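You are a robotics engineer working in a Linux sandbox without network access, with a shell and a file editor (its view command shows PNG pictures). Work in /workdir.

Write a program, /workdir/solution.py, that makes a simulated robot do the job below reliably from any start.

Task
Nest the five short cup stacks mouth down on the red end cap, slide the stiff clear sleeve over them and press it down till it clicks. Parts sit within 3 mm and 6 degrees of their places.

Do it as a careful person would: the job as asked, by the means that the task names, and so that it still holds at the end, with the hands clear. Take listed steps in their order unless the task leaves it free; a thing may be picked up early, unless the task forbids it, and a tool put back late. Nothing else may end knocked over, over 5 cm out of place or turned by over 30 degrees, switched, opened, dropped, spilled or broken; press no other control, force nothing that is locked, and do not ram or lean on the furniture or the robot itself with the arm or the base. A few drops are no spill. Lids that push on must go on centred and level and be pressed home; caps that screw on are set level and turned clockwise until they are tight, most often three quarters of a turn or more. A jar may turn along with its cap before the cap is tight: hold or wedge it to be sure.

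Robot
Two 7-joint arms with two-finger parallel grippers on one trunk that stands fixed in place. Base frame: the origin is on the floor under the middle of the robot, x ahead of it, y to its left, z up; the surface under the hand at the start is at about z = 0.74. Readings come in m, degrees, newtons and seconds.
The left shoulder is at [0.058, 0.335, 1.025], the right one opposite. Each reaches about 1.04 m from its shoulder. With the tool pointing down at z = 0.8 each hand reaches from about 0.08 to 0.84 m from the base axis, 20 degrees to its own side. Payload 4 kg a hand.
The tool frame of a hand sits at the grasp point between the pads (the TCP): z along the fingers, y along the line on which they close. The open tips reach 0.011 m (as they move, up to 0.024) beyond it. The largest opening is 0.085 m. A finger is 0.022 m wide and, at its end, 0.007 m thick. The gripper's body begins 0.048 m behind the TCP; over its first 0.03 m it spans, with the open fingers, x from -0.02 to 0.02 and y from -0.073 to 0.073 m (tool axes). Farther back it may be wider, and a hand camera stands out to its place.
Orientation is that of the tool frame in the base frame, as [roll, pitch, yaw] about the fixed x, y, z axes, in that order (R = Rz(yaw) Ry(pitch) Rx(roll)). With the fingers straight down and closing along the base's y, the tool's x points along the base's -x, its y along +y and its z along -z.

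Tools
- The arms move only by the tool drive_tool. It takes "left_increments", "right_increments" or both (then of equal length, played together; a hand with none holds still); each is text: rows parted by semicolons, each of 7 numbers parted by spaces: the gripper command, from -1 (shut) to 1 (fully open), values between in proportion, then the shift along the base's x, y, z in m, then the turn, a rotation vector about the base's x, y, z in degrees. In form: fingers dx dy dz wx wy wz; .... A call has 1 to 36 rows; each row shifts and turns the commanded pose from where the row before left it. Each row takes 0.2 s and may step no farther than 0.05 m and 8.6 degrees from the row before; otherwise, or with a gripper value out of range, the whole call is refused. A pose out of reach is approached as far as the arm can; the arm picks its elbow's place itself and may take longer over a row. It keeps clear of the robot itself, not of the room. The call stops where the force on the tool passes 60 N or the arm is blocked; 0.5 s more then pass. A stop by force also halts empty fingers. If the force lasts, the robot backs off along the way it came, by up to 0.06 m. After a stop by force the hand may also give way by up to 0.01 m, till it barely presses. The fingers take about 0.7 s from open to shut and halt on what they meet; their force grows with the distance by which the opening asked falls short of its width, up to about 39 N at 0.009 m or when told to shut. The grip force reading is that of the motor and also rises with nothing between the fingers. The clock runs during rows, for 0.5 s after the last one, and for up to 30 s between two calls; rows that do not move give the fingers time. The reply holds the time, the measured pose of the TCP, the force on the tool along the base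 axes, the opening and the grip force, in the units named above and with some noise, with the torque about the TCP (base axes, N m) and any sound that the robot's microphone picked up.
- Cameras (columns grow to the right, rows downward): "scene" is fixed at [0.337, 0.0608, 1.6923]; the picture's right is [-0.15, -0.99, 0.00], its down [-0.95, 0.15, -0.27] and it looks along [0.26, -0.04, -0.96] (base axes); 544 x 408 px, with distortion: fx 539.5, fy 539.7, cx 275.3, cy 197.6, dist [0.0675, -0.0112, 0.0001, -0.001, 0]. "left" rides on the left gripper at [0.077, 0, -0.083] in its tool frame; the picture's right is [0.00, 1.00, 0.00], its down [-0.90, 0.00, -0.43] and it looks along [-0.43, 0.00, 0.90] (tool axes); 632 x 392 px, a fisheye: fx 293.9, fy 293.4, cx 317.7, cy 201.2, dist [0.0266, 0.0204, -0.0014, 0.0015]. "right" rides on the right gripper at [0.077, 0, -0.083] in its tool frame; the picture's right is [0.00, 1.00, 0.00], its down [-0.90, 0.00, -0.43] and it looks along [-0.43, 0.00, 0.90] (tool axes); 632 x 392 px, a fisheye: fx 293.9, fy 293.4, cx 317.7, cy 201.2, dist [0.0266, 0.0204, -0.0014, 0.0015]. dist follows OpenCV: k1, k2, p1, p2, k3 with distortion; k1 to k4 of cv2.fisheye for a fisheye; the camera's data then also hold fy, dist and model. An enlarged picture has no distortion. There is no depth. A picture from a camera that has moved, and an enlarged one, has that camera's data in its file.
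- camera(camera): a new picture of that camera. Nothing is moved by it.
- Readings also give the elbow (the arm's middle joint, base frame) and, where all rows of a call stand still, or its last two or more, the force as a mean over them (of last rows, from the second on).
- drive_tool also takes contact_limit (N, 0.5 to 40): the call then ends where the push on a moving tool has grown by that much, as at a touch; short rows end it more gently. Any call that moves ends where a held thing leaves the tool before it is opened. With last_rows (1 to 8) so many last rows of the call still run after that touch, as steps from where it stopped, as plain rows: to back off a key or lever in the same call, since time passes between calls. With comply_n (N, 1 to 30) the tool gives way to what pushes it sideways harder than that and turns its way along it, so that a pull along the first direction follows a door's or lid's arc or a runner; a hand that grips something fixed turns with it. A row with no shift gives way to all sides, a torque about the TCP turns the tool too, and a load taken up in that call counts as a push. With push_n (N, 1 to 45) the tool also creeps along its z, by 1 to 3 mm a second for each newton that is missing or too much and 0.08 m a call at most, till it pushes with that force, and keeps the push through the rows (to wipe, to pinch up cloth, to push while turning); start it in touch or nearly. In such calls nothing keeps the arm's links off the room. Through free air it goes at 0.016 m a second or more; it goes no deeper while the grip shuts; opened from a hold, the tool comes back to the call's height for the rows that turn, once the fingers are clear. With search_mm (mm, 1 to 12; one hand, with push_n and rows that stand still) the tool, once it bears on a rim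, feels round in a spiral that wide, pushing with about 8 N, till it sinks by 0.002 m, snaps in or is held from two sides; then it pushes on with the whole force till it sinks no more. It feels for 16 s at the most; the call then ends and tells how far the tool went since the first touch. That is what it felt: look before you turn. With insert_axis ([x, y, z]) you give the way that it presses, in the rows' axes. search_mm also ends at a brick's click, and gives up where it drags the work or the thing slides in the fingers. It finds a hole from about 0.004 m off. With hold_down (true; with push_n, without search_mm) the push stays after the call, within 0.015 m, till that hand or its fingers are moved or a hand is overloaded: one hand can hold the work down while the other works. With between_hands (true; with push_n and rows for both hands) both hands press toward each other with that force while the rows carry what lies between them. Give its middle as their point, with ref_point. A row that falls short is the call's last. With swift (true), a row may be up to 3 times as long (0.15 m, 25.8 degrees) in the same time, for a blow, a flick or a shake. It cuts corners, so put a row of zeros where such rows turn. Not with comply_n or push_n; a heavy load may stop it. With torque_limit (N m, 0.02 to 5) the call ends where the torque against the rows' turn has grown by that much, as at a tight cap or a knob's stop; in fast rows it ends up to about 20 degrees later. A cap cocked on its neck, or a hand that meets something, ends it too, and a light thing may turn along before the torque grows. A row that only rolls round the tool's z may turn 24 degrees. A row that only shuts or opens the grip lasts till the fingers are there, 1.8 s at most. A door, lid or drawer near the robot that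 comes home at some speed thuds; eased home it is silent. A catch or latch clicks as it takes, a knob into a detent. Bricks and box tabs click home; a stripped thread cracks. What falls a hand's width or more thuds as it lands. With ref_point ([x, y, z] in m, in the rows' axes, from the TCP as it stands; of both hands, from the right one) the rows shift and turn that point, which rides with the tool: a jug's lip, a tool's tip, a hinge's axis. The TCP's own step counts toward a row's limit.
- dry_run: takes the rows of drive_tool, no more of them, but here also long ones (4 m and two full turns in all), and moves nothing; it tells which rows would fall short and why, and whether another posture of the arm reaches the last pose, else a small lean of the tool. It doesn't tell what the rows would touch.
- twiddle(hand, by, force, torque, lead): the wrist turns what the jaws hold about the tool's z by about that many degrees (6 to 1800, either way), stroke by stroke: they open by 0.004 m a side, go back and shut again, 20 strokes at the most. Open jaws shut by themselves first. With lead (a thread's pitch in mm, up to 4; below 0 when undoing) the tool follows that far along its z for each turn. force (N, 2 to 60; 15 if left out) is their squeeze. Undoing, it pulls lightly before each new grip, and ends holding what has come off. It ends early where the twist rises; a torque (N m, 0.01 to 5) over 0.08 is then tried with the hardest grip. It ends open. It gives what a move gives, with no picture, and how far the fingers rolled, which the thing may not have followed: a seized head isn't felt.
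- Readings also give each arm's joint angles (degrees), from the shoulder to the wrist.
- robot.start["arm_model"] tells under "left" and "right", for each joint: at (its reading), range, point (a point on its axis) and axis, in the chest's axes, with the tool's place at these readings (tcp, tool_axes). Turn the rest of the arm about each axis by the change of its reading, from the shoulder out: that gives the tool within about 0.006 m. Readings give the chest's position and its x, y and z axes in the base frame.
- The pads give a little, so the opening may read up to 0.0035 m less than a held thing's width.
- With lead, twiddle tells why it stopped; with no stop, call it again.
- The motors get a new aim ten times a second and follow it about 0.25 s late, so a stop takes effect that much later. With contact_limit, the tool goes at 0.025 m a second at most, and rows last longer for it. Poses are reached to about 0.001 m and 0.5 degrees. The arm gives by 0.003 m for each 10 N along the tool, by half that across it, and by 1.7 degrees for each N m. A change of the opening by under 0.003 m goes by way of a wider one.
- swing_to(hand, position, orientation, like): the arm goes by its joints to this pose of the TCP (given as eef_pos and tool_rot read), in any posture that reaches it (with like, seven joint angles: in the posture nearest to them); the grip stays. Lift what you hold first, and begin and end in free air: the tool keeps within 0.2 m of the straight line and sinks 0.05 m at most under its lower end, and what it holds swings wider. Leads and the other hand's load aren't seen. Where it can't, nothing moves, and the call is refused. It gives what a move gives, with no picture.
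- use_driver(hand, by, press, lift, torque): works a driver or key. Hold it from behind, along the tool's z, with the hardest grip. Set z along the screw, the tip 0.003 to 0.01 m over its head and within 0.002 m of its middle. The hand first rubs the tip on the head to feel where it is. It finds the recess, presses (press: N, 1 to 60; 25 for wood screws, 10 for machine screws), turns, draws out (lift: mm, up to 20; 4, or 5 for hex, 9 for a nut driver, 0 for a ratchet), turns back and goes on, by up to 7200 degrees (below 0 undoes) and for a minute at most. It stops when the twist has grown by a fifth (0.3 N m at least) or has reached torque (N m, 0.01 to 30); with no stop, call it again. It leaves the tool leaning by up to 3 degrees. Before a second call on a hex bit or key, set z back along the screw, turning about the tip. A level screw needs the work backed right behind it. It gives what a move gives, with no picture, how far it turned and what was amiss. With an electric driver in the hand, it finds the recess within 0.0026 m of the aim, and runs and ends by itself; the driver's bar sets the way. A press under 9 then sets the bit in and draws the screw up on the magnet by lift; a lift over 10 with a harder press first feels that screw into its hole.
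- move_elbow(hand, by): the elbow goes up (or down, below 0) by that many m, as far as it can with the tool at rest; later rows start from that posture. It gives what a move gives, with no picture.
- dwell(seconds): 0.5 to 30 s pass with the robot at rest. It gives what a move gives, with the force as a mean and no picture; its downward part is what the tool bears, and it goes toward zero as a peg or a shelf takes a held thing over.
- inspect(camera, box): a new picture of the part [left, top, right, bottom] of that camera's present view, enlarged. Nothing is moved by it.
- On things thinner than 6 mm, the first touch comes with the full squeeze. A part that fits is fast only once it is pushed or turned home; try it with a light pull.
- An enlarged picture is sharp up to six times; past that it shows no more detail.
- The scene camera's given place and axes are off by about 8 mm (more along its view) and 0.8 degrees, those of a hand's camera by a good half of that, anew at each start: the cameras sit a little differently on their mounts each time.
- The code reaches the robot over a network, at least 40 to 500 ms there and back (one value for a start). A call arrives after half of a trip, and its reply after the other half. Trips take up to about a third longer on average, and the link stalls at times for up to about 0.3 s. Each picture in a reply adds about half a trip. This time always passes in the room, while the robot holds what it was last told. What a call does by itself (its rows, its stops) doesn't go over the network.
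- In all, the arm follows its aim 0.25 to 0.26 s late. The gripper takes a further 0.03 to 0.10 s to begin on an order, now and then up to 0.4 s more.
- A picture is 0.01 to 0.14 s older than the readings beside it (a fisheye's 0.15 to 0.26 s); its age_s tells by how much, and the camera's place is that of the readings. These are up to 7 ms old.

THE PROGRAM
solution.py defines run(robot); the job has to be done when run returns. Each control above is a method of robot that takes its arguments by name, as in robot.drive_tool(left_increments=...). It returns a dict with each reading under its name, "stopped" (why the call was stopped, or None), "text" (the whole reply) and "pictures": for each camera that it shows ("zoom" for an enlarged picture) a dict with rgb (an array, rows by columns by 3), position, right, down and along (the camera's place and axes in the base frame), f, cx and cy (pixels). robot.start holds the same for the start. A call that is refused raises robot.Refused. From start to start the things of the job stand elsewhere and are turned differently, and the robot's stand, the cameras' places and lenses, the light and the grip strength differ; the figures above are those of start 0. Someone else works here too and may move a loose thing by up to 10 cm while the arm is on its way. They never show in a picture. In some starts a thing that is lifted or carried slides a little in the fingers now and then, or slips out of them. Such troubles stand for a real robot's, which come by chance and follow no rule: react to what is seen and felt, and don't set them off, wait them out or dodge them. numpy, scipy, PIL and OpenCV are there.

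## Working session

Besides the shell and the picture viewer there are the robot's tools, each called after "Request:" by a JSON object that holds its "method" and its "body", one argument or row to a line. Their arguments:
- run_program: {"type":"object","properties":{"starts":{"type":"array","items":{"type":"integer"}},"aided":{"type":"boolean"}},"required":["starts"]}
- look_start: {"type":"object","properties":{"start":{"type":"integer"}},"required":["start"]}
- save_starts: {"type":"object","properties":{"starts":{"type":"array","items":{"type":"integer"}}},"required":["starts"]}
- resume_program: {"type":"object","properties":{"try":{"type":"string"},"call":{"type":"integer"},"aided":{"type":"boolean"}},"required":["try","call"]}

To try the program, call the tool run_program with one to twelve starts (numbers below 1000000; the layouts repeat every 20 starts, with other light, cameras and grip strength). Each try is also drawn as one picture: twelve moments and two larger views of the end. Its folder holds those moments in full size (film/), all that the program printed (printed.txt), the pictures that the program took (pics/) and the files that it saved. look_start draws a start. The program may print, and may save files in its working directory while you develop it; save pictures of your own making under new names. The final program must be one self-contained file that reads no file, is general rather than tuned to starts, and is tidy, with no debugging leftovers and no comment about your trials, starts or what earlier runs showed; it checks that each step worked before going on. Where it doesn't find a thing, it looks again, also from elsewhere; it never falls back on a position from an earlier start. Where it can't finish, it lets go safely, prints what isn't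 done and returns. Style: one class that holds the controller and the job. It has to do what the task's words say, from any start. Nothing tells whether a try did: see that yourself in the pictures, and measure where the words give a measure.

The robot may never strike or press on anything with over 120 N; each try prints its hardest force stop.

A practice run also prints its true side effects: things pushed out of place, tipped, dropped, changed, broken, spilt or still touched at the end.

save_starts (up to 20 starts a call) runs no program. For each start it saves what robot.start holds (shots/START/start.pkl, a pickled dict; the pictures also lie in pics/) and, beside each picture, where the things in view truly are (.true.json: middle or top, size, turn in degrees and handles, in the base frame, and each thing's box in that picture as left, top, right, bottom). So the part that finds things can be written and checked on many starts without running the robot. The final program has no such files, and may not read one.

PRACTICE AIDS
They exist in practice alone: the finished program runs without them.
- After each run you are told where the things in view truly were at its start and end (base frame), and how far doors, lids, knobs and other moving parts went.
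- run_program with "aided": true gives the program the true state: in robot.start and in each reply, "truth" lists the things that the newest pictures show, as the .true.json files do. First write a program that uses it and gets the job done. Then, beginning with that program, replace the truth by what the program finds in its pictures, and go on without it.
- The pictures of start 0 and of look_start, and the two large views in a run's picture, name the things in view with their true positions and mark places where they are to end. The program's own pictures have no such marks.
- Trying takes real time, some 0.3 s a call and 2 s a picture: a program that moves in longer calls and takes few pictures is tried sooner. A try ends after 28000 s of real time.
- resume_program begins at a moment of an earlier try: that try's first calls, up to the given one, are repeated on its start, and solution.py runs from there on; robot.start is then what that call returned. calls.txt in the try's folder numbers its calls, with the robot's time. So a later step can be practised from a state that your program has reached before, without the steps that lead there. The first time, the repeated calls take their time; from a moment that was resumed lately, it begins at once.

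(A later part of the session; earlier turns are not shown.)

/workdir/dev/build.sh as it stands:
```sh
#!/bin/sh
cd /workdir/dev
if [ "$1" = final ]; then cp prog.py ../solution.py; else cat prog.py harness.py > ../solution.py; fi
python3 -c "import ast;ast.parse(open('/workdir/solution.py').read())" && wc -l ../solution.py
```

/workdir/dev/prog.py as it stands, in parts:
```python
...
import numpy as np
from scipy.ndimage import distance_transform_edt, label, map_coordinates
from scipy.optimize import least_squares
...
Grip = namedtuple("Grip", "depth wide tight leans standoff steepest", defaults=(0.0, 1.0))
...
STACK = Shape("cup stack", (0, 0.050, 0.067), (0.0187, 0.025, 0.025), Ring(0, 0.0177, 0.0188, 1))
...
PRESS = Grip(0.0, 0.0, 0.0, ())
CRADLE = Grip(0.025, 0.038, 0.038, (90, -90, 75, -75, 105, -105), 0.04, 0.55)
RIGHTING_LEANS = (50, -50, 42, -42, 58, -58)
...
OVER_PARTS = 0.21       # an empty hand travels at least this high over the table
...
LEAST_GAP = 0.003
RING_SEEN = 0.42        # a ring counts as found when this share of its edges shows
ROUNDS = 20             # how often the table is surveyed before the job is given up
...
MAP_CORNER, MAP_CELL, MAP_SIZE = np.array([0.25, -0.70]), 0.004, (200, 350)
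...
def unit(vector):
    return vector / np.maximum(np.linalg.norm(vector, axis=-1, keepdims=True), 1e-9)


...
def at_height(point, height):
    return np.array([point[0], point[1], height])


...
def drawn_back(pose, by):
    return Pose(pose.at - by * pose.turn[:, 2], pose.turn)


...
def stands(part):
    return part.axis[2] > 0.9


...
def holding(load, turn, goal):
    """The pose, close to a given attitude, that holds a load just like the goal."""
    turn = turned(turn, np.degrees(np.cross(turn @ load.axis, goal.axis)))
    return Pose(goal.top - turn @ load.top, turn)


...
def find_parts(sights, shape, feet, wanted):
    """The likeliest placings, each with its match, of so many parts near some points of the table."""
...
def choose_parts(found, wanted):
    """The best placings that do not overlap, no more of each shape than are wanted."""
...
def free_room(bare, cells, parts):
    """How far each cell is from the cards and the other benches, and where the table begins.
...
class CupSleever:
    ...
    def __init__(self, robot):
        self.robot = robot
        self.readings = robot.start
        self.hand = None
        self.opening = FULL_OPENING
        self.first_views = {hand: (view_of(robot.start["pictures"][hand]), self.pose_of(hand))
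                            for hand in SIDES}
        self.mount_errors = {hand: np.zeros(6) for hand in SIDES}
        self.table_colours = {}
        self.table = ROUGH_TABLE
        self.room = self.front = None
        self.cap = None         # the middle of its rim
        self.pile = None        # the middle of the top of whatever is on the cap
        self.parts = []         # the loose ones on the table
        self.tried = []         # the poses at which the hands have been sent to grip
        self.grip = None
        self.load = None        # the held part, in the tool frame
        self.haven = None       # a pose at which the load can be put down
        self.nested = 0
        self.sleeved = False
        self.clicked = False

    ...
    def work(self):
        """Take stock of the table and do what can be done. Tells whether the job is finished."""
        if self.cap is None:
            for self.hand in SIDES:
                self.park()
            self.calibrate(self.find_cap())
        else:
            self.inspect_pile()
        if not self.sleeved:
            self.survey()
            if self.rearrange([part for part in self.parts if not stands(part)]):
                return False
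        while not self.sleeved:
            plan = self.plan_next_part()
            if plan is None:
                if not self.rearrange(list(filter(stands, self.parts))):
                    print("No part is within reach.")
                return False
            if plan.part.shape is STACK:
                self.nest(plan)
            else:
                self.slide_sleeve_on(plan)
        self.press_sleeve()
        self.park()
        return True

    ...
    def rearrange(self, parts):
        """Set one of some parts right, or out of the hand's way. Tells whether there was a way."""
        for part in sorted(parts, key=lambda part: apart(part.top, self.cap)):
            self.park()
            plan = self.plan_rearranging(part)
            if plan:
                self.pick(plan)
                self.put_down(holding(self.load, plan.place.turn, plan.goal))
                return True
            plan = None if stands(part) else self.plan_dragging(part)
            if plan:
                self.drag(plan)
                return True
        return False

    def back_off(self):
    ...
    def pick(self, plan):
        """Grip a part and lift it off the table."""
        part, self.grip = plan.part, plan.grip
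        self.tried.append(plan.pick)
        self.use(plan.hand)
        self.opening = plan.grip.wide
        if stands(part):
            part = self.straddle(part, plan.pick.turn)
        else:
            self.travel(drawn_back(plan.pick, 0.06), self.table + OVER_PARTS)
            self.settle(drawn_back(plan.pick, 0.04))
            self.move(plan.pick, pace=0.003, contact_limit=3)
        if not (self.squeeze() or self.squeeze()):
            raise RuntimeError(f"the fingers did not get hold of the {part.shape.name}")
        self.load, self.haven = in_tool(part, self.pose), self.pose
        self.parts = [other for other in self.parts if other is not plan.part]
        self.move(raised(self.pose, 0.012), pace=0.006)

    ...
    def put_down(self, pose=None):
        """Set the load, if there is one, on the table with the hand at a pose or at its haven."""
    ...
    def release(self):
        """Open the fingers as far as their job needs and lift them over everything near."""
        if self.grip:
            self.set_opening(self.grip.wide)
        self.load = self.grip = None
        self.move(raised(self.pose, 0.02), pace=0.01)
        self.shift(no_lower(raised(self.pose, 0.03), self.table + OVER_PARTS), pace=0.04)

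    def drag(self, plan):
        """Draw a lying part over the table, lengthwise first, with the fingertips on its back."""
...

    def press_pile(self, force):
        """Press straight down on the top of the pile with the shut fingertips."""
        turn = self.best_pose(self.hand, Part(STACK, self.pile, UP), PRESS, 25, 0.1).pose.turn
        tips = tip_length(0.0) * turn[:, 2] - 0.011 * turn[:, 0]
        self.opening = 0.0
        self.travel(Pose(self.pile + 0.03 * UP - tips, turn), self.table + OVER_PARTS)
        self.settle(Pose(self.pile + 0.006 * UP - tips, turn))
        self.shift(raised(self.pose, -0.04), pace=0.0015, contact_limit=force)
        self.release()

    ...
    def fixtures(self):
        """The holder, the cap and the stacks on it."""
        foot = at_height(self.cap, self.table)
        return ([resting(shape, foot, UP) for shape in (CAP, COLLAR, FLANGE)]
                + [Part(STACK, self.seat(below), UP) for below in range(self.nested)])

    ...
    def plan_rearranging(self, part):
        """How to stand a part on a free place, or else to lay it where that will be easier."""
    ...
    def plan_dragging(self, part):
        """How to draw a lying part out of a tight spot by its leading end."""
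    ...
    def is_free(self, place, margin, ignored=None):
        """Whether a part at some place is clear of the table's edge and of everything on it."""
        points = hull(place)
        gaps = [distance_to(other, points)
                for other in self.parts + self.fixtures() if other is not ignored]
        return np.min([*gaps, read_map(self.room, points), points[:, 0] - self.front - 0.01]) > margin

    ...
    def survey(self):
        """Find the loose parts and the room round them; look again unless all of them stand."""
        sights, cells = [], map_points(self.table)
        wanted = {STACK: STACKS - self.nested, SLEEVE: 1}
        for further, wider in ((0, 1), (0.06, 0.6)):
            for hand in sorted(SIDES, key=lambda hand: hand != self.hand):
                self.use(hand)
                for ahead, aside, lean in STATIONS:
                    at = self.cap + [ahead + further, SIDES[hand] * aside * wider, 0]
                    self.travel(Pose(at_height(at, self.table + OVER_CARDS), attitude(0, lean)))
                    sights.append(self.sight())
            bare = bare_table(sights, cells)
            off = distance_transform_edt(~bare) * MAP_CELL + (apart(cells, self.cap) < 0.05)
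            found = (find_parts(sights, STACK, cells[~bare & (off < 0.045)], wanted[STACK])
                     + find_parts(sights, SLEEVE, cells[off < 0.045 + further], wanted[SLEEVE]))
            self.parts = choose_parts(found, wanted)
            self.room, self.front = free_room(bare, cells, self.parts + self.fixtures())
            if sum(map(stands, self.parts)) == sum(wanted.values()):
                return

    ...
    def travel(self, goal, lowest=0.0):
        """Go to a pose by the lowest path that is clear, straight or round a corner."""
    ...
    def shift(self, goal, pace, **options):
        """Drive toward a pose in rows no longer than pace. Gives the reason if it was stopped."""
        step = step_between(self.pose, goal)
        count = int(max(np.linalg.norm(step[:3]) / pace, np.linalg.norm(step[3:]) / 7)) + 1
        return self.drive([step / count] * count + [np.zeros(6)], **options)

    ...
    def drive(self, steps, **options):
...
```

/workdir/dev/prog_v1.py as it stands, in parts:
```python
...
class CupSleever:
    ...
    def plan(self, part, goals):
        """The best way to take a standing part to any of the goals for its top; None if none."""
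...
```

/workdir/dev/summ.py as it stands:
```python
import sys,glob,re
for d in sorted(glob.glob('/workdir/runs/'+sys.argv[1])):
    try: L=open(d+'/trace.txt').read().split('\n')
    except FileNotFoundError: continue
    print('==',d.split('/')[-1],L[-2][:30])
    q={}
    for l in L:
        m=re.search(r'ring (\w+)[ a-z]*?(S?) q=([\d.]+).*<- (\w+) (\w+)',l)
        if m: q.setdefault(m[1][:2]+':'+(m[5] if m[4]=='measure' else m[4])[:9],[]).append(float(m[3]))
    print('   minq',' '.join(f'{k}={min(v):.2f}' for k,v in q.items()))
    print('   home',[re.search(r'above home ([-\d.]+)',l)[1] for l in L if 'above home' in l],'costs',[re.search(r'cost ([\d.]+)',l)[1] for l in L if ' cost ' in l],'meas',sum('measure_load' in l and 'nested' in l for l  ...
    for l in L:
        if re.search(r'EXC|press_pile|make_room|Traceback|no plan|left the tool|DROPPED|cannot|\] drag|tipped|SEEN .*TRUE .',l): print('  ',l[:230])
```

View /workdir/dev/a.png

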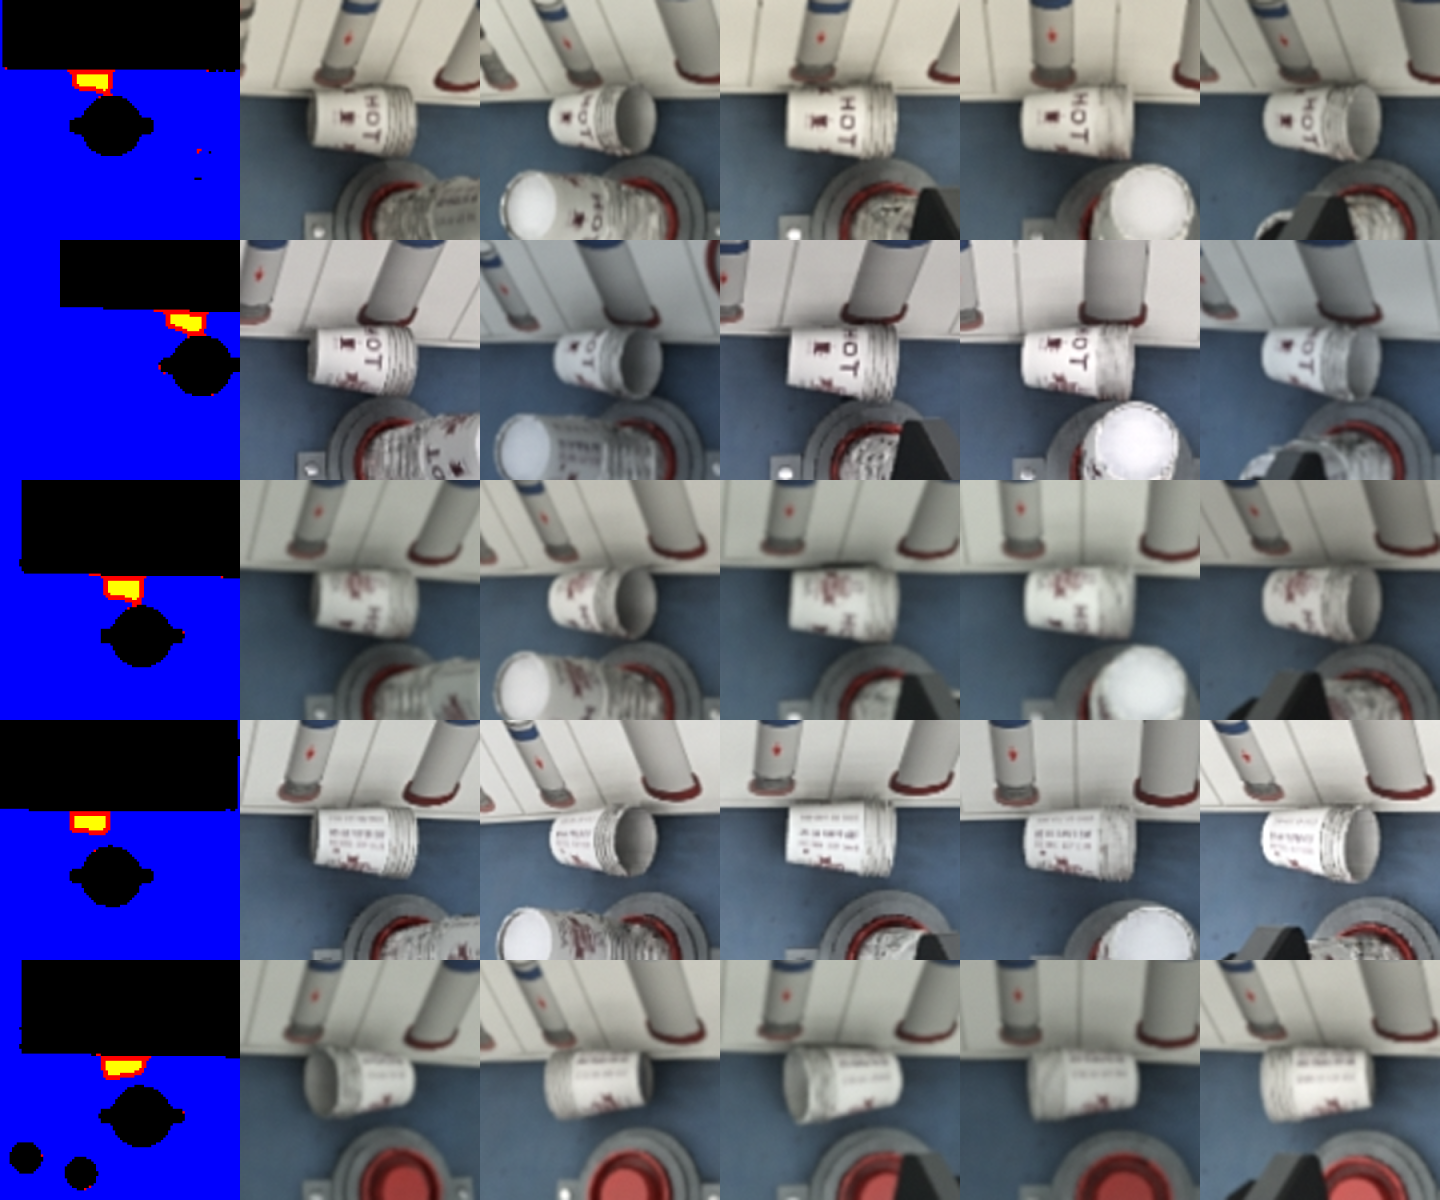

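```bash
cd /workdir/dev; python3 - <<'E'
s=open('prog.py').read()
def rep(a,b):
    global s
    assert s.count(a)==1,(s.count(a),a)
    s=s.replace(a,b)
rep("import distance_transform_edt, label","import binary_opening, distance_transform_edt, label")
rep("CRADLE = Grip(0.025, 0.038, 0.038,","CRADLE = Grip(0.03, 0.046, 0.038,")
rep('''        self.room = self.front = None
''','''        self.ever_bare = np.zeros(MAP_SIZE, bool)
        self.room = self.front = None
''')
rep('''            self.parts = choose_parts(found, wanted)
            self.room, self.front = free_room(bare, cells, self.parts + self.fixtures())
''','''            # A stack hardly stands out against a card, but it hides cells that were bare before.
            covered = binary_opening(self.ever_bare & ~bare, np.ones((5, 5)))
            if covered.any() and wanted[STACK]:
                found += [(score + 0.15, part)
                          for score, part in find_parts(sights, STACK, cells[covered], 1)]
            self.ever_bare |= bare
            self.parts = choose_parts(found, wanted)
            self.room, self.front = free_room(self.ever_bare, cells, self.parts + self.fixtures())
''')
a=s.index("            plan = self.plan_rearranging(part)\n"); b=s.index("        return False\n\n    def back_off")
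s=s[:a]+'''            plan = self.plan_rearranging(part)
            wedged = not plan or plan.cost > AWKWARD and not self.is_free(part, 0.02, part)
            way_out = wedged and not stands(part) and self.plan_dragging(part)
            if way_out:
                self.drag(way_out)
                return True
            if plan:
                self.pick(plan)
                self.put_down(holding(self.load, plan.place.turn, plan.goal))
                return True
'''+s[b:]
rep("RING_SEEN = 0.42 ","AWKWARD = 12            # the cost of a plan that leaves the fingers hardly any room\nRING_SEEN = 0.42 ")
a=s.index("        self.opening = plan.grip.wide\n        self.travel(drawn_back(plan.pick, 0.04)"); b=s.index("    def press_pile")
s=s[:a]+'''        self.grip, self.opening = plan.grip, plan.grip.tight
        self.travel(drawn_back(plan.pick, 0.04), self.table + OVER_PARTS)
        if not self.shift(drawn_back(plan.pick, -0.02), pace=0.002, contact_limit=3):
            raise RuntimeError(f"the fingertips did not meet the {plan.part.shape.name}")
        whole, level = plan.goal.top - plan.part.top, unit(at_height(plan.part.axis, 0))
        lengthwise = (whole @ level) * level
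        legs = np.pad([np.zeros(3), lengthwise, whole - lengthwise], ((0, 0), (0, 3)))
        self.drive(np.repeat(legs / 12, 12, axis=0), push_n=8, insert_axis=[0, 0, -1])
        self.release()

'''+s[b:]
open('prog.py','w').write(s)
E
./build.sh; sed -i 's/_PR\[.n.\] > 7/_PR["n"] > 8/' exp_slot.py; cat exp_slot.py >> ../solution.py
```

```text
1387 ../solution.py
```

Request:
{"method": "run_program", "body": {
  "starts": [19,18,0,5],
  "aided": true
}}

```text
start 19: the program ran to its end; ended at 1377 s after 665 calls; force stops 0; side effects: none; picture: runs/021_start19/film.png
truly, at the start (base frame, m): five-cup stack middle [0.582, 0.132, 0.773], turned -133.0 degrees; five-cup stack middle [0.69, 0.093, 0.773], turned 34.0 degrees; five-cup stack middle [0.74, -0.009, 0.773], turned -170.0 degrees; five-cup stack middle [0.68, 0.198, 0.773], turned -96.0 degrees; five-cup stack middle [0.591, -0.095, 0.773], turned -151.0 degrees; stiff clear sleeve middle [0.712, -0.361, 0.819], turned 120.0 degrees; red scrap tray middle [0.435, 0.39, 0.751], turned -90.0 degrees; brass cone nut middle [0.435, 0.51, 0.861], turned -90.0 degrees; nylon pilot cone middle [0.435, 0.51, 0.835], turned -90.0 degrees; red sleeve end cap middle [0.72, -0.115, 0.756], turned -90.0 degrees; new curling die middle [0.435, 0.51, 0.81], turned -90.0 degrees; curling punch leaflet middle [0.704, 0.55, 0.873], turned -90.0 degrees; sleeving leaflet middle [0.907, -0.093, 0.873], turned -92.0 degrees
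truly, at the end (base frame, m): five-cup stack middle [0.72, -0.113, 0.869], turned -25.0 degrees; five-cup stack middle [0.72, -0.114, 0.827], turned 20.0 degrees; five-cup stack middle [0.72, -0.114, 0.785], turned -177.0 degrees; five-cup stack middle [0.72, -0.113, 0.848], turned -123.0 degrees; five-cup stack middle [0.72, -0.114, 0.806], turned -153.0 degrees; stiff clear sleeve middle [0.72, -0.115, 0.831], turned -10.0 degrees; brass cone nut middle [0.435, 0.51, 0.861], turned -90.0 degrees; nylon pilot cone middle [0.435, 0.51, 0.835], turned -90.0 degrees; new curling die middle [0.435, 0.51, 0.81], turned -90.0 degrees; red scrap tray middle [0.435, 0.39, 0.751], turned -90.0 degrees; worn curling die middle [0.435, 0.615, 0.748], turned -78.0 degrees; curling punch leaflet middle [0.704, 0.55, 0.873], turned -90.0 degrees; yellow hose plug middle [0.385, -0.652, 0.748], turned -180.0 degrees; red hose plug middle [0.465, -0.662, 0.748], turned -180.0 degrees; blue hose plug middle [0.545, -0.657, 0.748], turned -180.0 degrees
Setback: a cup stack is no longer where it was.
Setback: laid on purpose.
Setback: laid on purpose.
Done: five stacks are nested on the cap and the sleeve has clicked home.

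start 18: the program ran to its end; ended at 1786 s after 687 calls; force stops 0; side effects: none; picture: runs/021_start18/film.png
truly, at the start (base frame, m): five-cup stack middle [0.73, 0.268, 0.773], turned -156.0 degrees; five-cup stack middle [0.572, 0.254, 0.773], turned 11.0 degrees; five-cup stack middle [0.648, 0.15, 0.773], turned 128.0 degrees; five-cup stack middle [0.79, 0.352, 0.773], turned -139.0 degrees; five-cup stack middle [0.636, -0.033, 0.773], turned -85.0 degrees; stiff clear sleeve middle [0.655, -0.115, 0.819], turned 90.0 degrees; red scrap tray middle [0.435, 0.54, 0.751], turned -90.0 degrees; brass cone nut middle [0.435, 0.66, 0.861], turned -90.0 degrees; red sleeve end cap middle [0.72, 0.035, 0.756], turned -90.0 degrees; nylon pilot cone middle [0.435, 0.66, 0.835], turned -90.0 degrees; new curling die middle [0.435, 0.66, 0.81], turned -90.0 degrees
truly, at the end (base frame, m): five-cup stack middle [0.72, 0.035, 0.827], turned -174.0 degrees; five-cup stack middle [0.719, 0.035, 0.848], turned -1.0 degrees; five-cup stack middle [0.72, 0.034, 0.806], turned 120.0 degrees; five-cup stack middle [0.719, 0.036, 0.869], turned -98.0 degrees; five-cup stack middle [0.72, 0.034, 0.785], turned -65.0 degrees; stiff clear sleeve middle [0.764, -0.056, 0.813], turned 32.0 degrees; brass cone nut middle [0.435, 0.66, 0.861], turned -90.0 degrees; nylon pilot cone middle [0.435, 0.66, 0.835], turned -90.0 degrees; new curling die middle [0.435, 0.66, 0.81], turned -90.0 degrees; red sleeve end cap middle [0.72, 0.035, 0.756], turned -90.0 degrees; red scrap tray middle [0.435, 0.54, 0.751], turned -90.0 degrees; sleeving leaflet middle [0.92, 0.006, 0.873], turned -91.0 degrees; blue hose plug middle [0.545, -0.507, 0.748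], turned -180.0 degrees; red hose plug middle [0.465, -0.512, 0.748], turned -180.0 degrees; curling punch leaflet middle [0.704, 0.7, 0.873], turned -90.0 degrees; worn curling die middle [0.435, 0.765, 0.748], turned -78.0 degrees
Setback: laid on purpose.
Setback: the cup stack slipped out of the fingers.
Setback: laid on purpose.
CRASH ); c.run()
                                   ~~~~~^^
  File "solution.py", line 628, in run
    if self.work():
       ~~~~~~~~~^^
  File "solution.py", line 1420, in _work
    if _PR["n"] > 8: raise KeyError('no progress')
                     ^^^^^^^^^^^^^^^^^^^^^^^^^^^^^
KeyError: 'no progress'

start 0: the program ran to its end; ended at 1196 s after 574 calls; force stops 0; side effects: none; picture: runs/021_start0/film.png
truly, at the start (base frame, m): five-cup stack middle [0.602, 0.177, 0.773], turned 136.0 degrees; five-cup stack middle [0.647, 0.308, 0.773], turned -174.0 degrees; five-cup stack middle [0.711, 0.078, 0.773], turned 66.0 degrees; five-cup stack middle [0.76, 0.278, 0.773], turned -32.0 degrees; five-cup stack middle [0.576, 0.086, 0.773], turned 95.0 degrees; stiff clear sleeve middle [0.574, -0.223, 0.819], turned 109.0 degrees; red scrap tray middle [0.385, 0.49, 0.751], turned -90.0 degrees; red sleeve end cap middle [0.67, -0.015, 0.756], turned -90.0 degrees; brass cone nut middle [0.385, 0.61, 0.861], turned -90.0 degrees; nylon pilot cone middle [0.385, 0.61, 0.835], turned -90.0 degrees
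truly, at the end (base frame, m): five-cup stack middle [0.669, -0.017, 0.827], turned 116.0 degrees; five-cup stack middle [0.757, 0.038, 0.763], turned 7.0 degrees; five-cup stack middle [0.669, -0.016, 0.785], turned 42.0 degrees; five-cup stack middle [0.668, -0.016, 0.848], turned -57.0 degrees; five-cup stack middle [0.669, -0.016, 0.806], turned 64.0 degrees; stiff clear sleeve middle [0.623, -0.157, 0.819], turned 125.0 degrees; red sleeve end cap middle [0.67, -0.015, 0.756], turned -90.0 degrees; sleeving leaflet middle [0.868, -0.027, 0.873], turned -91.0 degrees; red hose plug middle [0.415, -0.562, 0.748], turned -180.0 degrees; blue hose plug middle [0.495, -0.557, 0.748], turned -180.0 degrees; yellow hose plug middle [0.335, -0.552, 0.748], turned -180.0 degrees
Setback: laid on purpose.
CRASH ); c.run()
                                   ~~~~~^^
  File "solution.py", line 628, in run
    if self.work():
       ~~~~~~~~~^^
  File "solution.py", line 1420, in _work
    if _PR["n"] > 8: raise KeyError('no progress')
                     ^^^^^^^^^^^^^^^^^^^^^^^^^^^^^
KeyError: 'no progress'

start 5: the program ran to its end; ended at 1955 s after 791 calls; force stops 0; side effects: none; picture: runs/021_start5/film.png
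truly, at the start (base frame, m): five-cup stack middle [0.545, 0.121, 0.773], turned -4.0 degrees; five-cup stack middle [0.657, 0.187, 0.773], turned -139.0 degrees; five-cup stack middle [0.554, -0.035, 0.773], turned 30.0 degrees; five-cup stack middle [0.653, 0.088, 0.773], turned -167.0 degrees; five-cup stack middle [0.552, -0.296, 0.773], turned 141.0 degrees; stiff clear sleeve middle [0.669, -0.219, 0.819], turned 50.0 degrees; blue hose plug middle [0.495, -0.607, 0.748], turned -180.0 degrees; red hose plug middle [0.415, -0.612, 0.748], turned -180.0 degrees; yellow hose plug middle [0.335, -0.602, 0.748], turned -180.0 degrees; red sleeve end cap middle [0.67, -0.065, 0.756], turned -90.0 degrees
truly, at the end (base frame, m): five-cup stack middle [0.637, 0.213, 0.768], turned 16.0 degrees; five-cup stack middle [0.629, 0.233, 0.765], turned -170.0 degrees; five-cup stack middle [0.574, 0.003, 0.766], turned -107.0 degrees; five-cup stack middle [0.548, 0.023, 0.763], turned -174.0 degrees; five-cup stack middle [0.621, 0.254, 0.763], turned -27.0 degrees; stiff clear sleeve middle [0.7, -0.173, 0.819], turned 149.0 degrees; red sleeve end cap middle [0.67, -0.065, 0.756], turned -90.0 degrees; red hose plug middle [0.415, -0.612, 0.748], turned -180.0 degrees; blue hose plug middle [0.495, -0.607, 0.748], turned -180.0 degrees; yellow hose plug middle [0.335, -0.602, 0.748], turned -180.0 degrees; sleeving leaflet middle [0.861, -0.124, 0.873], turned -89.0 degrees
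Setback: laid on purpose.
Setback: laid on purpose.
Setback: the sleeve would not go over the cups.
CRASH ); c.run()
                                   ~~~~~^^
  File "solution.py", line 628, in run
    if self.work():
       ~~~~~~~~~^^
  File "solution.py", line 1420, in _work
    if _PR["n"] > 8: raise KeyError('no progress')
                     ^^^^^^^^^^^^^^^^^^^^^^^^^^^^^
KeyError: 'no progress'
```

```bash
cd /workdir/dev; python3 summ.py '021*' | grep -v 'minq\|no plan' | sed 's/ x \[.*//' | cut -c1-200
```

```text
== 021_start0 [574 1195.9] cpu 333.902878573
   home ['1.2', '4.2', '4.9', '5.1'] costs ['0.9', '0.6', '0.0', '0.0', '0.0', '0.2', '0.0', '0.2', '0.2', '0.2', '0.0', '0.0', '0.8'] meas 4
   [157 266.0]    tipped [ 0.  0. 10.] -> [748.6  72.6 798.5] [ 0. 10.  0.] grip 0.017 z [ 7.2 -0.3 -6.9] [ 5.1 -6.9 -5.1]
   [171 293.7]    DROPPED cup stack [748.6  39.1 798.5]
   [174 298.9]    EXC RuntimeError('laid on purpose')
   [206 359.1]    SEEN c[757  36 761]@-102/-0.1 n=2 TRUE f[0.757, 0.038, 0.763]/99
   [257 468.2]    SEEN c[757  36 761]@-102/-0.1 n=2 TRUE f[0.757, 0.038, 0.763]/99
   [305 578.9]    SEEN c[757  35 761]@-102/-0.1 n=2 TRUE f[0.757, 0.038, 0.763]/99
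   [355 689.5]    SEEN c[757  36 761]@-102/-0.1 n=2 TRUE f[0.757, 0.038, 0.763]/99
   [407 801.2]    SEEN c[757  36 761]@-102/-0.1 n=2 TRUE f[0.757, 0.038, 0.763]/99
   [459 914.0]    SEEN c[757  36 761]@-102/-0.1 n=2 TRUE f[0.757, 0.038, 0.763]/99
   [509 1026.6]    SEEN c[757  36 761]@-102/-0.1 n=2 TRUE f[0.757, 0.038, 0.763]/99
   [556 1138.7]    SEEN c[757  36 761]@-102/-0.1 n=2 TRUE f[0.757, 0.038, 0.763]/99
   [574 1195.9] Traceback (most recent call last):
== 021_start18 [687 1785.6] cpu 575.416580052
   home ['0.3', '4.3', '7.8', '6.1', '6.8'] costs ['1.6', '0.0', '0.0', '0.0', '0.0', '10.1', '11.3', '9.6', '0.2', '0.2', '17.6', '9.3', '10.6', '10.4', '13.6', '14.1', '13.8', '16.9', '11.1', '14.2'
   [ 59 118.1]    ! None stopped in row 4 (left hand): the held thing left the tool; the comman [0.6365, -0.033, 0.7902] [0.6, -0.4, 0.1]
   [153 276.9]    tipped [ 0.  0. 10.] -> [791.3 105.3 814.4] [ 0. 10.  0.] grip 0.017 z [ 7.2  0.2 -6.9] [ 5.1 -6.9 -5.1]
   [169 307.6]    DROPPED cup stack [791.3  71.8 814.4]
   [172 312.9]    EXC RuntimeError('laid on purpose')
   [204 375.1]    SEEN c[794  69 762]@84/-0.1 n=2 TRUE f[0.793, 0.068, 0.763]/98
   [206 401.0]    tipped [ 1.1  9.9 -1.3] -> [765.4 221.2 758. ] [ 1.1  9.9 -1.3] grip 0.03 z [ 2.1 -4.  -8.9] [ 4.4 -4.1 -8. ]
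   [206 401.0] drag left nested 4
   [243 486.6]    SEEN c[761 183 762]@81/-0.1 n=2 TRUE f[0.76, 0.182, 0.763]/99
   [245 513.6]    tipped [ 1.5  9.8 -1.3] -> [609.8 273.1 758. ] [-9.9  0.  -1.3] grip 0.017 z [ 2.4 -1.6 -9.6] [ 1.3  0.  -9.9]
   [255 540.7]    ! None stopped in row 13 (left hand): the held thing left the tool; the comma [0.6253, 0.2712, 0.7721] [-0.2, 1.1, -0.4]
   [255 540.7]    EXC RuntimeError('the cup stack slipped out of the fingers')
   [287 602.9]    SEEN c[647 273 762]@180/-0.1 n=2 TRUE f[0.646, 0.271, 0.763]/98
   [289 633.3]    tipped [-9.9  0.  -1.3] -> [577.6  81.7 806.4] [ 0.  0. 10.] grip 0.017 z [ 7.3  0.  -6.8] [ 3.4  6.9 -6.4]
   [329 721.0]    ! None stopped in row 4 (left hand): the held thing left the tool; the comman [0.5775, 0.0805, 0.7903] [-0.2, 0.1, 0.2]
   [348 755.5]    tipped [ 0.  0. 10.] -> [791.3 -67.1 802.9] [  0. -10.   0.] grip 0.023 z [ 6.8  2.5 -6.9] [ 5.1  6.9 -5.1]
   [364 790.9]    DROPPED sleeve [791.3  11.9 802.9]
   [367 796.6]    EXC RuntimeError('laid on purpose')
   [399 863.2]    SEEN s[803   2 768]@-91/0.0 n=1 TRUE s[0.8, 0.001, 0.768]/90
   [401 897.5]    tipped [ -0.3 -10.    0. ] -> [797.6 273.1 897.4] [ 0.  0. 10.] grip 0.023 z [ 2.3  5.2 -8.2] [ 6.6  5.4 -5.3]
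   [402 897.5]    tipped [ -0.3 -10.    0. ] -> [ 751.6 -256.9  767.9] [ -0.3 -10.    0. ] grip 0.03 z [ 2.6  2.5 -9.3] [ 4.9  2.5 -8.4]
   [402 897.5] drag right nested 5
   [439 984.5]    SEEN s[791   1 768]@-94/0.0 n=1 TRUE s[0.788, 0.001, 0.768]/90
   [441 1018.9]    tipped [ -0.7 -10.    0. ] -> [ 728.8 -257.2  767.9] [ -0.7 -10.    0. ] grip 0.03 z [ 2.7  2.4 -9.3] [ 2.7  2.4 -9.3]
   [441 1018.9] drag right nested 5
   [479 1107.7]    SEEN s[792  -6 768]@-93/0.0 n=1 TRUE s[0.789, -0.006, 0.768]/90
   [481 1142.1]    tipped [ -0.6 -10.    0. ] -> [ 730.9 -264.5  767.9] [ -0.6 -10.    0. ] grip 0.03 z [ 2.7  2.4 -9.3] [ 5.   2.3 -8.4]
   [481 1142.1] drag right nested 5
   [519 1228.7]    SEEN s[794  -4 768]@-92/0.0 n=1 TRUE s[0.79, -0.004, 0.768]/90
   [521 1263.1]    tipped [ -0.3 -10.    0. ] -> [ 740.7 -262.9  767.9] [ -0.3 -10.    0. ] grip 0.03 z [ 2.6  2.5 -9.3] [ 4.9  2.4 -8.4]
   [521 1263.1] drag right nested 5
   [559 1352.7]    SEEN s[795  -4 768]@-93/0.0 n=1 TRUE s[0.793, -0.004, 0.768]/90
   [561 1387.1]    tipped [ -0.6 -10.    0. ] -> [ 734.5 -262.5  767.9] [ -0.6 -10.    0. ] grip 0.03 z [ 5.   2.3 -8.4] [ 5.   2.3 -8.4]
   [561 1387.1] drag right nested 5
   [597 1474.3]    SEEN s[794   4 768]@-92/0.0 n=1 TRUE s[0.79, 0.003, 0.768]/90
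   [599 1508.7]    tipped [ -0.3 -10.    0. ] -> [ 740.7 -254.9  767.9] [ -0.3 -10.    0. ] grip 0.03 z [ 4.9  2.4 -8.4] [ 4.9  2.4 -8.4]
   [599 1508.7] drag right nested 5
   [637 1597.2]    SEEN s[803   0 768]@-89/0.0 n=1 TRUE s[0.799, 0.0, 0.768]/90
   [639 1631.7]    tipped [  0.2 -10.    0. ] -> [797.6 273.1 897.4] [ 0.  0. 10.] grip 0.023 z [ 2.1  5.3 -8.2] [ 6.6  5.4 -5.3]
   [640 1631.7]    tipped [  0.2 -10.    0. ] -> [ 761.7 -259.   767.9] [  0.2 -10.    0. ] grip 0.03 z [ 2.5  2.6 -9.3] [ 4.8  2.7 -8.4]
   [640 1631.7] drag right nested 5
   [678 1724.3]    SEEN s[791  -6 768]@-93/0.0 n=1 TRUE s[0.789, -0.007, 0.768]/90
   [680 1758.6]    tipped [ -0.5 -10.    0. ] -> [ 732.7 -264.7  767.9] [ -0.5 -10.    0. ] grip 0.03 z [ 5.  -0.3 -8.7] [ 5.  -0.3 -8.7]
   [680 1758.6] drag right nested 5
   [687 1785.6] Traceback (most recent call last):
== 021_start19 [665 1376.6] cpu 418.072007658
   home ['2.3', '5.3', '0.8', '4.8', '25.0', '2.1'] costs ['0.9', '0.0', '0.9', '1.0', '1.2', '1.6', '0.2', '18.3', '11.7', '10.5', '1.0', '0.0', '23.8', '10.7', '22.9', '11.5', '9.7', '5.8', '0.2'] m
   [128 207.0]    EXC RuntimeError('a cup stack is no longer where it was')
   [178 294.5]    tipped [ 0.  0. 10.] -> [786.9 -50.8 814. ] [ 0. 10.  0.] grip 0.017 z [ 6.8  2.3 -6.9] [ 5.1 -6.9 -5.1]
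   [192 319.9]    DROPPED cup stack [786.9 -84.3 814. ]
   [195 324.5]    EXC RuntimeError('laid on purpose')
   [227 380.5]    SEEN c[794 -88 762]@89/-0.1 n=2 TRUE f[0.792, -0.089, 0.763]/98
   [275 478.6]    SEEN c[792 -87 762]@82/-0.1 n=2 TRUE f[0.792, -0.089, 0.763]/98
   [277 503.9]    tipped [ 1.3  9.8 -1.3] -> [766.7  64.7 757.6] [ 1.3  9.8 -1.3] grip 0.03 z [ 4.3 -4.2 -8. ] [ 4.3 -4.2 -8. ]
   [277 503.9] drag right nested 4
   [314 577.6]    SEEN c[769  25 762]@84/-0.1 n=2 TRUE f[0.767, 0.023, 0.763]/99
   [316 605.7]    tipped [ 1.1  9.9 -1.3] -> [575.4  66.7 757.6] [-8.   5.8 -1.3] grip 0.017 z [ 2.4 -1.5 -9.6] [ 1.  -0.7 -9.9]
   [361 687.9]    SEEN c[606  48 762]@145/-0.1 n=2 TRUE f[0.605, 0.046, 0.763]/99
   [363 713.4]    tipped [-8.2  5.7 -1.3] -> [642.6 123.2 806. ] [ 0.  0. 10.] grip 0.017 z [ 6.  -4.2 -6.8] [ 2.6  7.2 -6.4]
   [417 806.8]    tipped [ 0.  0. 10.] -> [ 786.9 -221.5  802.5] [  0. -10.   0.] grip 0.023 z [ 7.2  0.3 -6.9] [ 5.1  6.9 -5.1]
   [432 833.9]    DROPPED sleeve [ 786.9 -142.5  802.5]
   [435 838.7]    EXC RuntimeError('laid on purpose')
   [467 893.4]    SEEN s[ 791 -148  768]@-92/0.0 n=1 TRUE s[0.788, -0.148, 0.768]/90
   [469 926.4]    tipped [ -0.4 -10.    0. ] -> [ 656.  -411.   767.5] [-8.1 -5.9  0. ] grip 0.023 z [ 2.6 -0.1 -9.7] [ 1.5 -2.1 -9.7]
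   [470 926.4]    tipped [ -0.4 -10.    0. ] -> [ 735.3 -406.8  767.5] [ -0.4 -10.    0. ] grip 0.03 z [ 4.9  2.4 -8.4] [ 4.9  2.4 -8.4]
   [470 926.4] drag right nested 5
   [507 999.7]    SEEN s[ 790 -150  768]@-95/0.0 n=1 TRUE s[0.787, -0.149, 0.768]/90
   [509 1032.7]    tipped [ -0.8 -10.    0. ] -> [ 656.  -411.   767.5] [-8.1 -5.9  0. ] grip 0.023 z [ 2.6 -0.2 -9.7] [ 1.5 -2.1 -9.7]
   [510 1032.7]    tipped [ -0.8 -10.    0. ] -> [ 723.6 -408.2  767.5] [ -0.8 -10.    0. ] grip 0.03 z [ 2.7  2.4 -9.3] [ 2.7  2.4 -9.3]
   [510 1032.7] drag right nested 5
   [547 1108.0]    SEEN s[ 788 -167  768]@-95/0.0 n=1 TRUE s[0.786, -0.166, 0.768]/90
   [549 1140.9]    tipped [ -0.9 -10.    0. ] -> [ 640.9 -364.6  767.5] [-10.   0.   0.] grip 0.023 z [ 2.7  3.2 -9.1] [ 3.4 -0.  -9.4]
   [593 1222.6]    SEEN s[ 721 -361  768]@-179/0.0 n=1 TRUE s[0.721, -0.362, 0.768]/90
   [595 1255.6]    tipped [-10.   -0.1   0. ] -> [ 572.9 -316.9  897. ] [ 0.  0. 10.] grip 0.023 z [ 6.4  0.1 -7.7] [-1.7 -7.5 -6.4]
== 021_start5 [791 1954.5] cpu 687.091504584
   home ['1.1', '4.7', '4.8', '1.6', '1.7', '34.4'] costs ['0.9', '0.8', '0.2', '0.0', '0.2', '7.8', '8.1', '8.3', '0.2', '0.2', '11.7', '12.0', '13.0', '9.1', '12.0', '10.4', '0.2', '6.2', '7.0'] mea
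   [156 287.4]    tipped [ 0.  0. 10.] -> [736.7   7.8 813.8] [ 0. 10.  0.] grip 0.017 z [ 4.4 -5.7 -6.9] [ 5.1 -6.9 -5.1]
   [171 323.3]    DROPPED cup stack [736.7 -25.7 813.8]
   [174 328.5]    EXC RuntimeError('laid on purpose')
   [206 392.5]    SEEN c[731 -29 762]@91/-0.1 n=2 TRUE f[0.733, -0.029, 0.763]/99
   [208 421.1]    tipped [-0.2  9.9 -1.3] -> [682.1 124.4 757.3] [-0.2  9.9 -1.3] grip 0.03 z [ 2.6 -3.7 -8.9] [ 2.6 -3.7 -8.9]
   [208 421.1] drag left nested 4
   [245 509.1]    SEEN c[689  76 762]@94/-0.1 n=2 TRUE f[0.688, 0.075, 0.763]/99
   [247 537.4]    tipped [-0.7  9.9 -1.3] -> [521.5  42.6 757.3] [-8.   5.8 -1.3] grip 0.017 z [ 0.1 -1.2 -9.9] [ 1.  -0.7 -9.9]
   [290 627.3]    SEEN c[550  27 762]@144/-0.1 n=2 TRUE f[0.55, 0.025, 0.763]/99
   [292 661.8]    tipped [-8.   5.8 -1.3] -> [522.7 137.2 805.8] [ 0.  0. 10.] grip 0.017 z [ 6.6 -4.8 -5.7] [-5.3 -4.  -7.4]
   [352 811.1]    tipped [ 0.  0. 10.] -> [ 736.7 -165.3  802.3] [  0. -10.   0.] grip 0.023 z [ 7.1  1.3 -6.9] [ 5.1  6.9 -5.1]
   [369 845.6]    DROPPED sleeve [736.7 -86.3 802.3]
   [372 851.0]    EXC RuntimeError('laid on purpose')
   [404 917.9]    SEEN s[739 -94 767]@-89/0.0 n=1 TRUE s[0.736, -0.093, 0.77]/91
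   [406 951.7]    tipped [  0.2 -10.    0. ] -> [ 698.1 -353.   767.3] [  0.2 -10.    0. ] grip 0.03 z [ 2.5  2.6 -9.3] [ 4.8  2.7 -8.4]
   [406 951.7] drag right nested 5
   [443 1036.2]    SEEN s[739 -93 767]@-89/0.0 n=1 TRUE s[0.738, -0.093, 0.769]/91
   [445 1069.9]    tipped [  0.1 -10.    0. ] -> [ 696.4 -352.2  767.3] [  0.1 -10.    0. ] grip 0.03 z [ 4.8  2.6 -8.4] [ 4.8  2.6 -8.4]
   [445 1069.9] drag right nested 5
   [482 1160.9]    SEEN s[728 -88 767]@-95/0.0 n=1 TRUE s[0.742, -0.088, 0.768]/90
   [484 1194.7]    tipped [ -0.9 -10.    0. ] -> [747.  172.7 896.8] [ 0.  0. 10.] grip 0.023 z [ 0.5  5.3 -8.5] [ 6.8  5.  -5.3]
   [485 1194.7]    tipped [ -0.9 -10.    0. ] -> [ 661.1 -346.   767.3] [ -0.9 -10.    0. ] grip 0.03 z [ 0.2  2.6 -9.7] [ 2.7  2.4 -9.3]
   [485 1194.7] drag right nested 5
   [522 1279.8]    SEEN s[742 -87 767]@-90/0.0 n=1 TRUE s[0.74, -0.088, 0.768]/90
   [524 1313.5]    tipped [  0.1 -10.    0. ] -> [ 698.7 -346.2  767.3] [  0.1 -10.    0. ] grip 0.03 z [ 2.6  0.  -9.7] [ 5.   0.  -8.7]
   [524 1313.5] drag right nested 5
   [561 1402.5]    SEEN s[ 740 -104  767]@-91/0.0 n=1 TRUE s[0.739, -0.105, 0.768]/90
   [563 1436.2]    tipped [ -0.3 -10.    0. ] -> [ 688.4 -362.9  767.3] [ -0.3 -10.    0. ] grip 0.03 z [ 2.6  2.5 -9.3] [ 4.9  2.5 -8.4]
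   [563 1436.2] drag right nested 5
   [586 1487.5]    SEEN  n=1 TRUE s[0.738, -0.21, 0.819]/180
   [692 1663.9]    EXC RuntimeError('the sleeve would not go over the cups')
   [735 1754.3]    SEEN c[697  90 762]@111/-0.1 c[729   6 762]@-71/-0.1 c[ 782 -103  762]@95/-0.1 n=4 TRUE f[0.712, 0.049, 0.765]/92 f[0.704, 0.068, 0.765]/91 f[0.73, 0.008, 0.765]/92 f[0.721, 0.029, 
   [737 1788.0]    tipped [ 3.2 -9.4 -1.3] -> [635.8 144.7 757.3] [ 3.2 -9.4 -1.3] grip 0.037000000000000005 z [ 5.1  0.1 -8.6] [ 0.4 -1.3 -9.9]
   [737 1788.0] drag right nested 0
   [774 1885.4]    SEEN c[701  98 762]@111/-0.1 c[621 257 762]@111/-0.1 n=3 TRUE f[0.637, 0.213, 0.768]/98 f[0.629, 0.233, 0.765]/98 f[0.712, 0.066, 0.766]/99 f[0.701, 0.096, 0.763]/98 f[0.621, 0.254,
   [776 1920.0]    tipped [-3.6  9.3 -1.3] -> [521.5  42.6 757.3] [-8.   5.8 -1.3] grip 0.017 z [ 0.5 -1.2 -9.9] [ 1.  -0.7 -9.9]
   [791 1954.5] Traceback (most recent call last):
```

```bash
cd /workdir/dev; cat > t16.py <<'E'
import pickle,numpy as np,sys
np.set_printoptions(precision=4,suppress=True,linewidth=200)
for run in sys.argv[1:]:
    L=pickle.load(open(f'/workdir/runs/{run}/log.pkl','rb')); print(run)
    for j,(n,k,o) in enumerate(L):
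      if 'push_n' in k:
        for i in (j-1,j):
            n,k,o=L[i]; h='left' if 'left_increments' in k else 'right'
            rows=np.array([r.split() for r in k[h+'_increments'].split(';')],float)
            print(' ',i,o['time'],len(rows),rows[:,1:4].sum(0),o[h+'_eef_pos'],o[h+'_ft_force'],o[h+'_grip_width'],o[h+'_grasp_force'],o.get('heard') or '',(o['stopped'] or '')[:60])
E
python3 t16.py 021_start18 021_start5 021_start19; cat ../runs/021_start18/calls.txt | sed -n 403,410p; ls ../runs/021_start18/film
```

```text
021_start18
  209 414.6 32 [ 0.0124 -0.0223 -0.0543] [0.7886, 0.0861, 0.7864] [0.1, 0.6, 1.0] 0.0379 0.6  stopped in row 29 (left hand): the force on the tool changed
  210 422.7 36 [-0.0322  0.1193  0.    ] [0.7608, 0.2059, 0.77] [5.2, -0.5, 7.6] 0.04 4.5  
  405 908.9 32 [ 0.0136  0.0167 -0.0573] [0.7881, -0.0609, 0.8127] [-0.7, -0.2, -0.3] 0.0381 0.7  stopped in row 18 (right hand): the force on the tool change
  406 917.5 36 [-0.0496 -0.18    0.    ] [0.7404, -0.2418, 0.7593] [3.7, -0.4, 5.0] 0.039 1.7  
  444 1030.1 31 [ 0.0159  0.0171 -0.0552] [0.7748, -0.0595, 0.816] [-0.7, 0.4, 0.4] 0.0381 0.2  stopped in row 17 (right hand): the force on the tool change
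  445 1038.7 36 [-0.0568 -0.1795  0.    ] [0.7201, -0.2397, 0.7589] [1.1, 0.2, 5.5] 0.0401 0.5  
  484 1153.5 31 [ 0.0153  0.0162 -0.0546] [0.7765, -0.0658, 0.8145] [-0.2, 0.2, -0.9] 0.0382 0.0  stopped in row 19 (right hand): the force on the tool change
  485 1162.3 36 [-0.0559 -0.1796  0.    ] [0.722, -0.2464, 0.7596] [0.5, 0.9, 5.8] 0.0392 1.0  
  524 1274.3 31 [ 0.0147  0.0141 -0.0558] [0.7791, -0.0646, 0.8152] [0.3, 0.3, 1.4] 0.0377 0.3  stopped in row 17 (right hand): the force on the tool change
  525 1282.9 36 [-0.0505 -0.18    0.    ] [0.7288, -0.2446, 0.7594] [1.6, 0.0, 6.2] 0.039 1.7  
  564 1400.9 32 [ 0.0304  0.0124 -0.0508] [0.7711, -0.0608, 0.8062] [0.6, 0.3, 0.3] 0.039 0.0  stopped in row 21 (right hand): the force on the tool change
  565 1409.0 36 [-0.0559 -0.1796  0.    ] [0.7164, -0.2408, 0.7576] [2.1, 0.6, 3.8] 0.04 0.0  
  602 1520.6 32 [ 0.0307  0.014  -0.0511] [0.77, -0.0557, 0.8062] [0.0, 0.0, 0.5] 0.0383 0.5  stopped in row 21 (right hand): the force on the tool change
  603 1528.6 36 [-0.0505 -0.18    0.    ] [0.7202, -0.2364, 0.7575] [2.3, 0.7, 3.3] 0.0406 0.0 thud 
  643 1642.6 29 [ 0.0151  0.0151 -0.0515] [0.7922, -0.0627, 0.8162] [-1.0, 0.3, 0.4] 0.0379 0.2  stopped in row 16 (right hand): the force on the tool change
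  644 1651.1 36 [-0.0422 -0.18    0.    ] [0.7497, -0.2431, 0.7596] [1.3, -0.6, 5.5] 0.0389 0.3  
  683 1771.3 32 [ 0.0273 -0.0009 -0.0533] [0.767, -0.0517, 0.8048] [-0.1, 1.1, 1.5] 0.0378 0.9  stopped in row 22 (right hand): the force on the tool change
  684 1779.4 36 [-0.0541 -0.1798  0.    ] [0.7144, -0.2324, 0.7577] [1.1, -0.6, 3.2] 0.0397 0.0  
021_start5
  211 434.2 32 [ 0.0155 -0.0233 -0.0546] [0.7233, -0.0144, 0.7887] [1.8, 0.4, 0.2] 0.0379 1.0  stopped in row 27 (left hand): the force on the tool changed
  212 442.3 36 [-0.0479  0.12    0.    ] [0.6803, 0.1063, 0.7693] [4.4, -0.6, 7.5] 0.0404 3.5  
  409 962.9 31 [ 0.0144  0.0165 -0.0552] [0.7267, -0.1554, 0.8138] [-0.1, 0.2, -0.3] 0.0383 0.1  stopped in row 17 (right hand): the force on the tool change
  410 971.6 36 [-0.0422 -0.18    0.    ] [0.6848, -0.3358, 0.7591] [2.8, -0.3, 3.4] 0.04 0.2  
  448 1081.5 31 [ 0.0303  0.015  -0.0486] [0.7179, -0.1535, 0.8067] [0.4, 0.1, 1.0] 0.0377 0.2  stopped in row 20 (right hand): the force on the tool change
  449 1089.5 36 [-0.0432 -0.18    0.    ] [0.6744, -0.3345, 0.7582] [1.4, 0.7, 3.4] 0.04 0.0 thud 
  488 1205.0 31 [ 0.0006  0.015  -0.057 ] [0.7246, -0.1505, 0.8211] [-1.4, 0.2, 1.1] 0.0375 0.1  stopped in row 15 (right hand): the force on the tool change
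  489 1213.1 36 [-0.0605 -0.1794  0.    ] [0.6693, -0.3314, 0.7644] [3.8, 0.6, 6.6] 0.0388 1.6  
  527 1325.5 31 [ 0.0159  0.     -0.057 ] [0.7297, -0.1346, 0.8114] [-0.8, -0.7, 0.4] 0.0386 0.4  stopped in row 20 (right hand): the force on the tool change
  528 1333.5 36 [-0.044 -0.18   0.   ] [0.6862, -0.3155, 0.7576] [1.7, 0.6, 2.2] 0.0398 0.1 thud 
  566 1448.2 31 [ 0.015   0.0144 -0.0561] [0.7265, -0.1653, 0.8115] [0.3, -0.1, 0.9] 0.0381 0.2  stopped in row 20 (right hand): the force on the tool change
  567 1456.3 36 [-0.0496 -0.18    0.    ] [0.6762, -0.3453, 0.7596] [1.1, 0.9, 2.1] 0.0403 0.0  
  741 1801.7 31 [ 0.0291  0.0018 -0.0516] [0.7084, 0.0106, 0.7988] [0.2, -0.2, 1.7] 0.0378 0.7  stopped in row 23 (left hand): the force on the tool changed
  742 1809.7 36 [-0.1038  0.17    0.    ] [0.605, 0.1777, 0.7946] [-0.1, -2.4, 7.3] 0.0387 2.0  
021_start19
  281 518.4 31 [ 0.0255 -0.0255 -0.0462] [0.7813, -0.0738, 0.7839] [0.0, -0.1, -0.6] 0.0387 1.5  stopped in row 31 (left hand): the force on the tool changed
  282 526.1 36 [-0.0293  0.119   0.    ] [0.756, 0.0449, 0.7736] [4.6, 0.1, 7.8] 0.0404 4.0  
  473 936.7 32 [ 0.0304  0.0136 -0.0521] [0.7671, -0.2081, 0.8082] [-0.6, 0.1, -0.3] 0.0381 0.1  stopped in row 18 (right hand): the force on the tool change
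  474 944.4 36 [-0.0522 -0.1799  0.    ] [0.7181, -0.3888, 0.7573] [2.9, 0.5, 5.4] 0.0403 0.1  
  513 1042.5 31 [ 0.0132  0.0132 -0.0564] [0.7721, -0.2109, 0.813] [-1.1, -0.5, 0.9] 0.038 0.5  stopped in row 18 (right hand): the force on the tool change
  514 1050.3 36 [-0.0596 -0.1794  0.    ] [0.7153, -0.3906, 0.7589] [2.0, 1.2, 2.3] 0.0409 0.0 thud 
403 902.7 s drive_tool
404 904.4 s drive_tool
405 908.9 s drive_tool
406 917.5 s drive_tool
407 920.0 s drive_tool
408 921.7 s drive_tool
409 923.0 s drive_tool
410 925.0 s drive_tool
00_0s.png
01_60s.png
02_97s.png
03_164s.png
04_233s.png
05_363s.png
06_543s.png
07_828s.png
08_1019s.png
09_1274s.png
10_1509s.png
11_1786s.png
```

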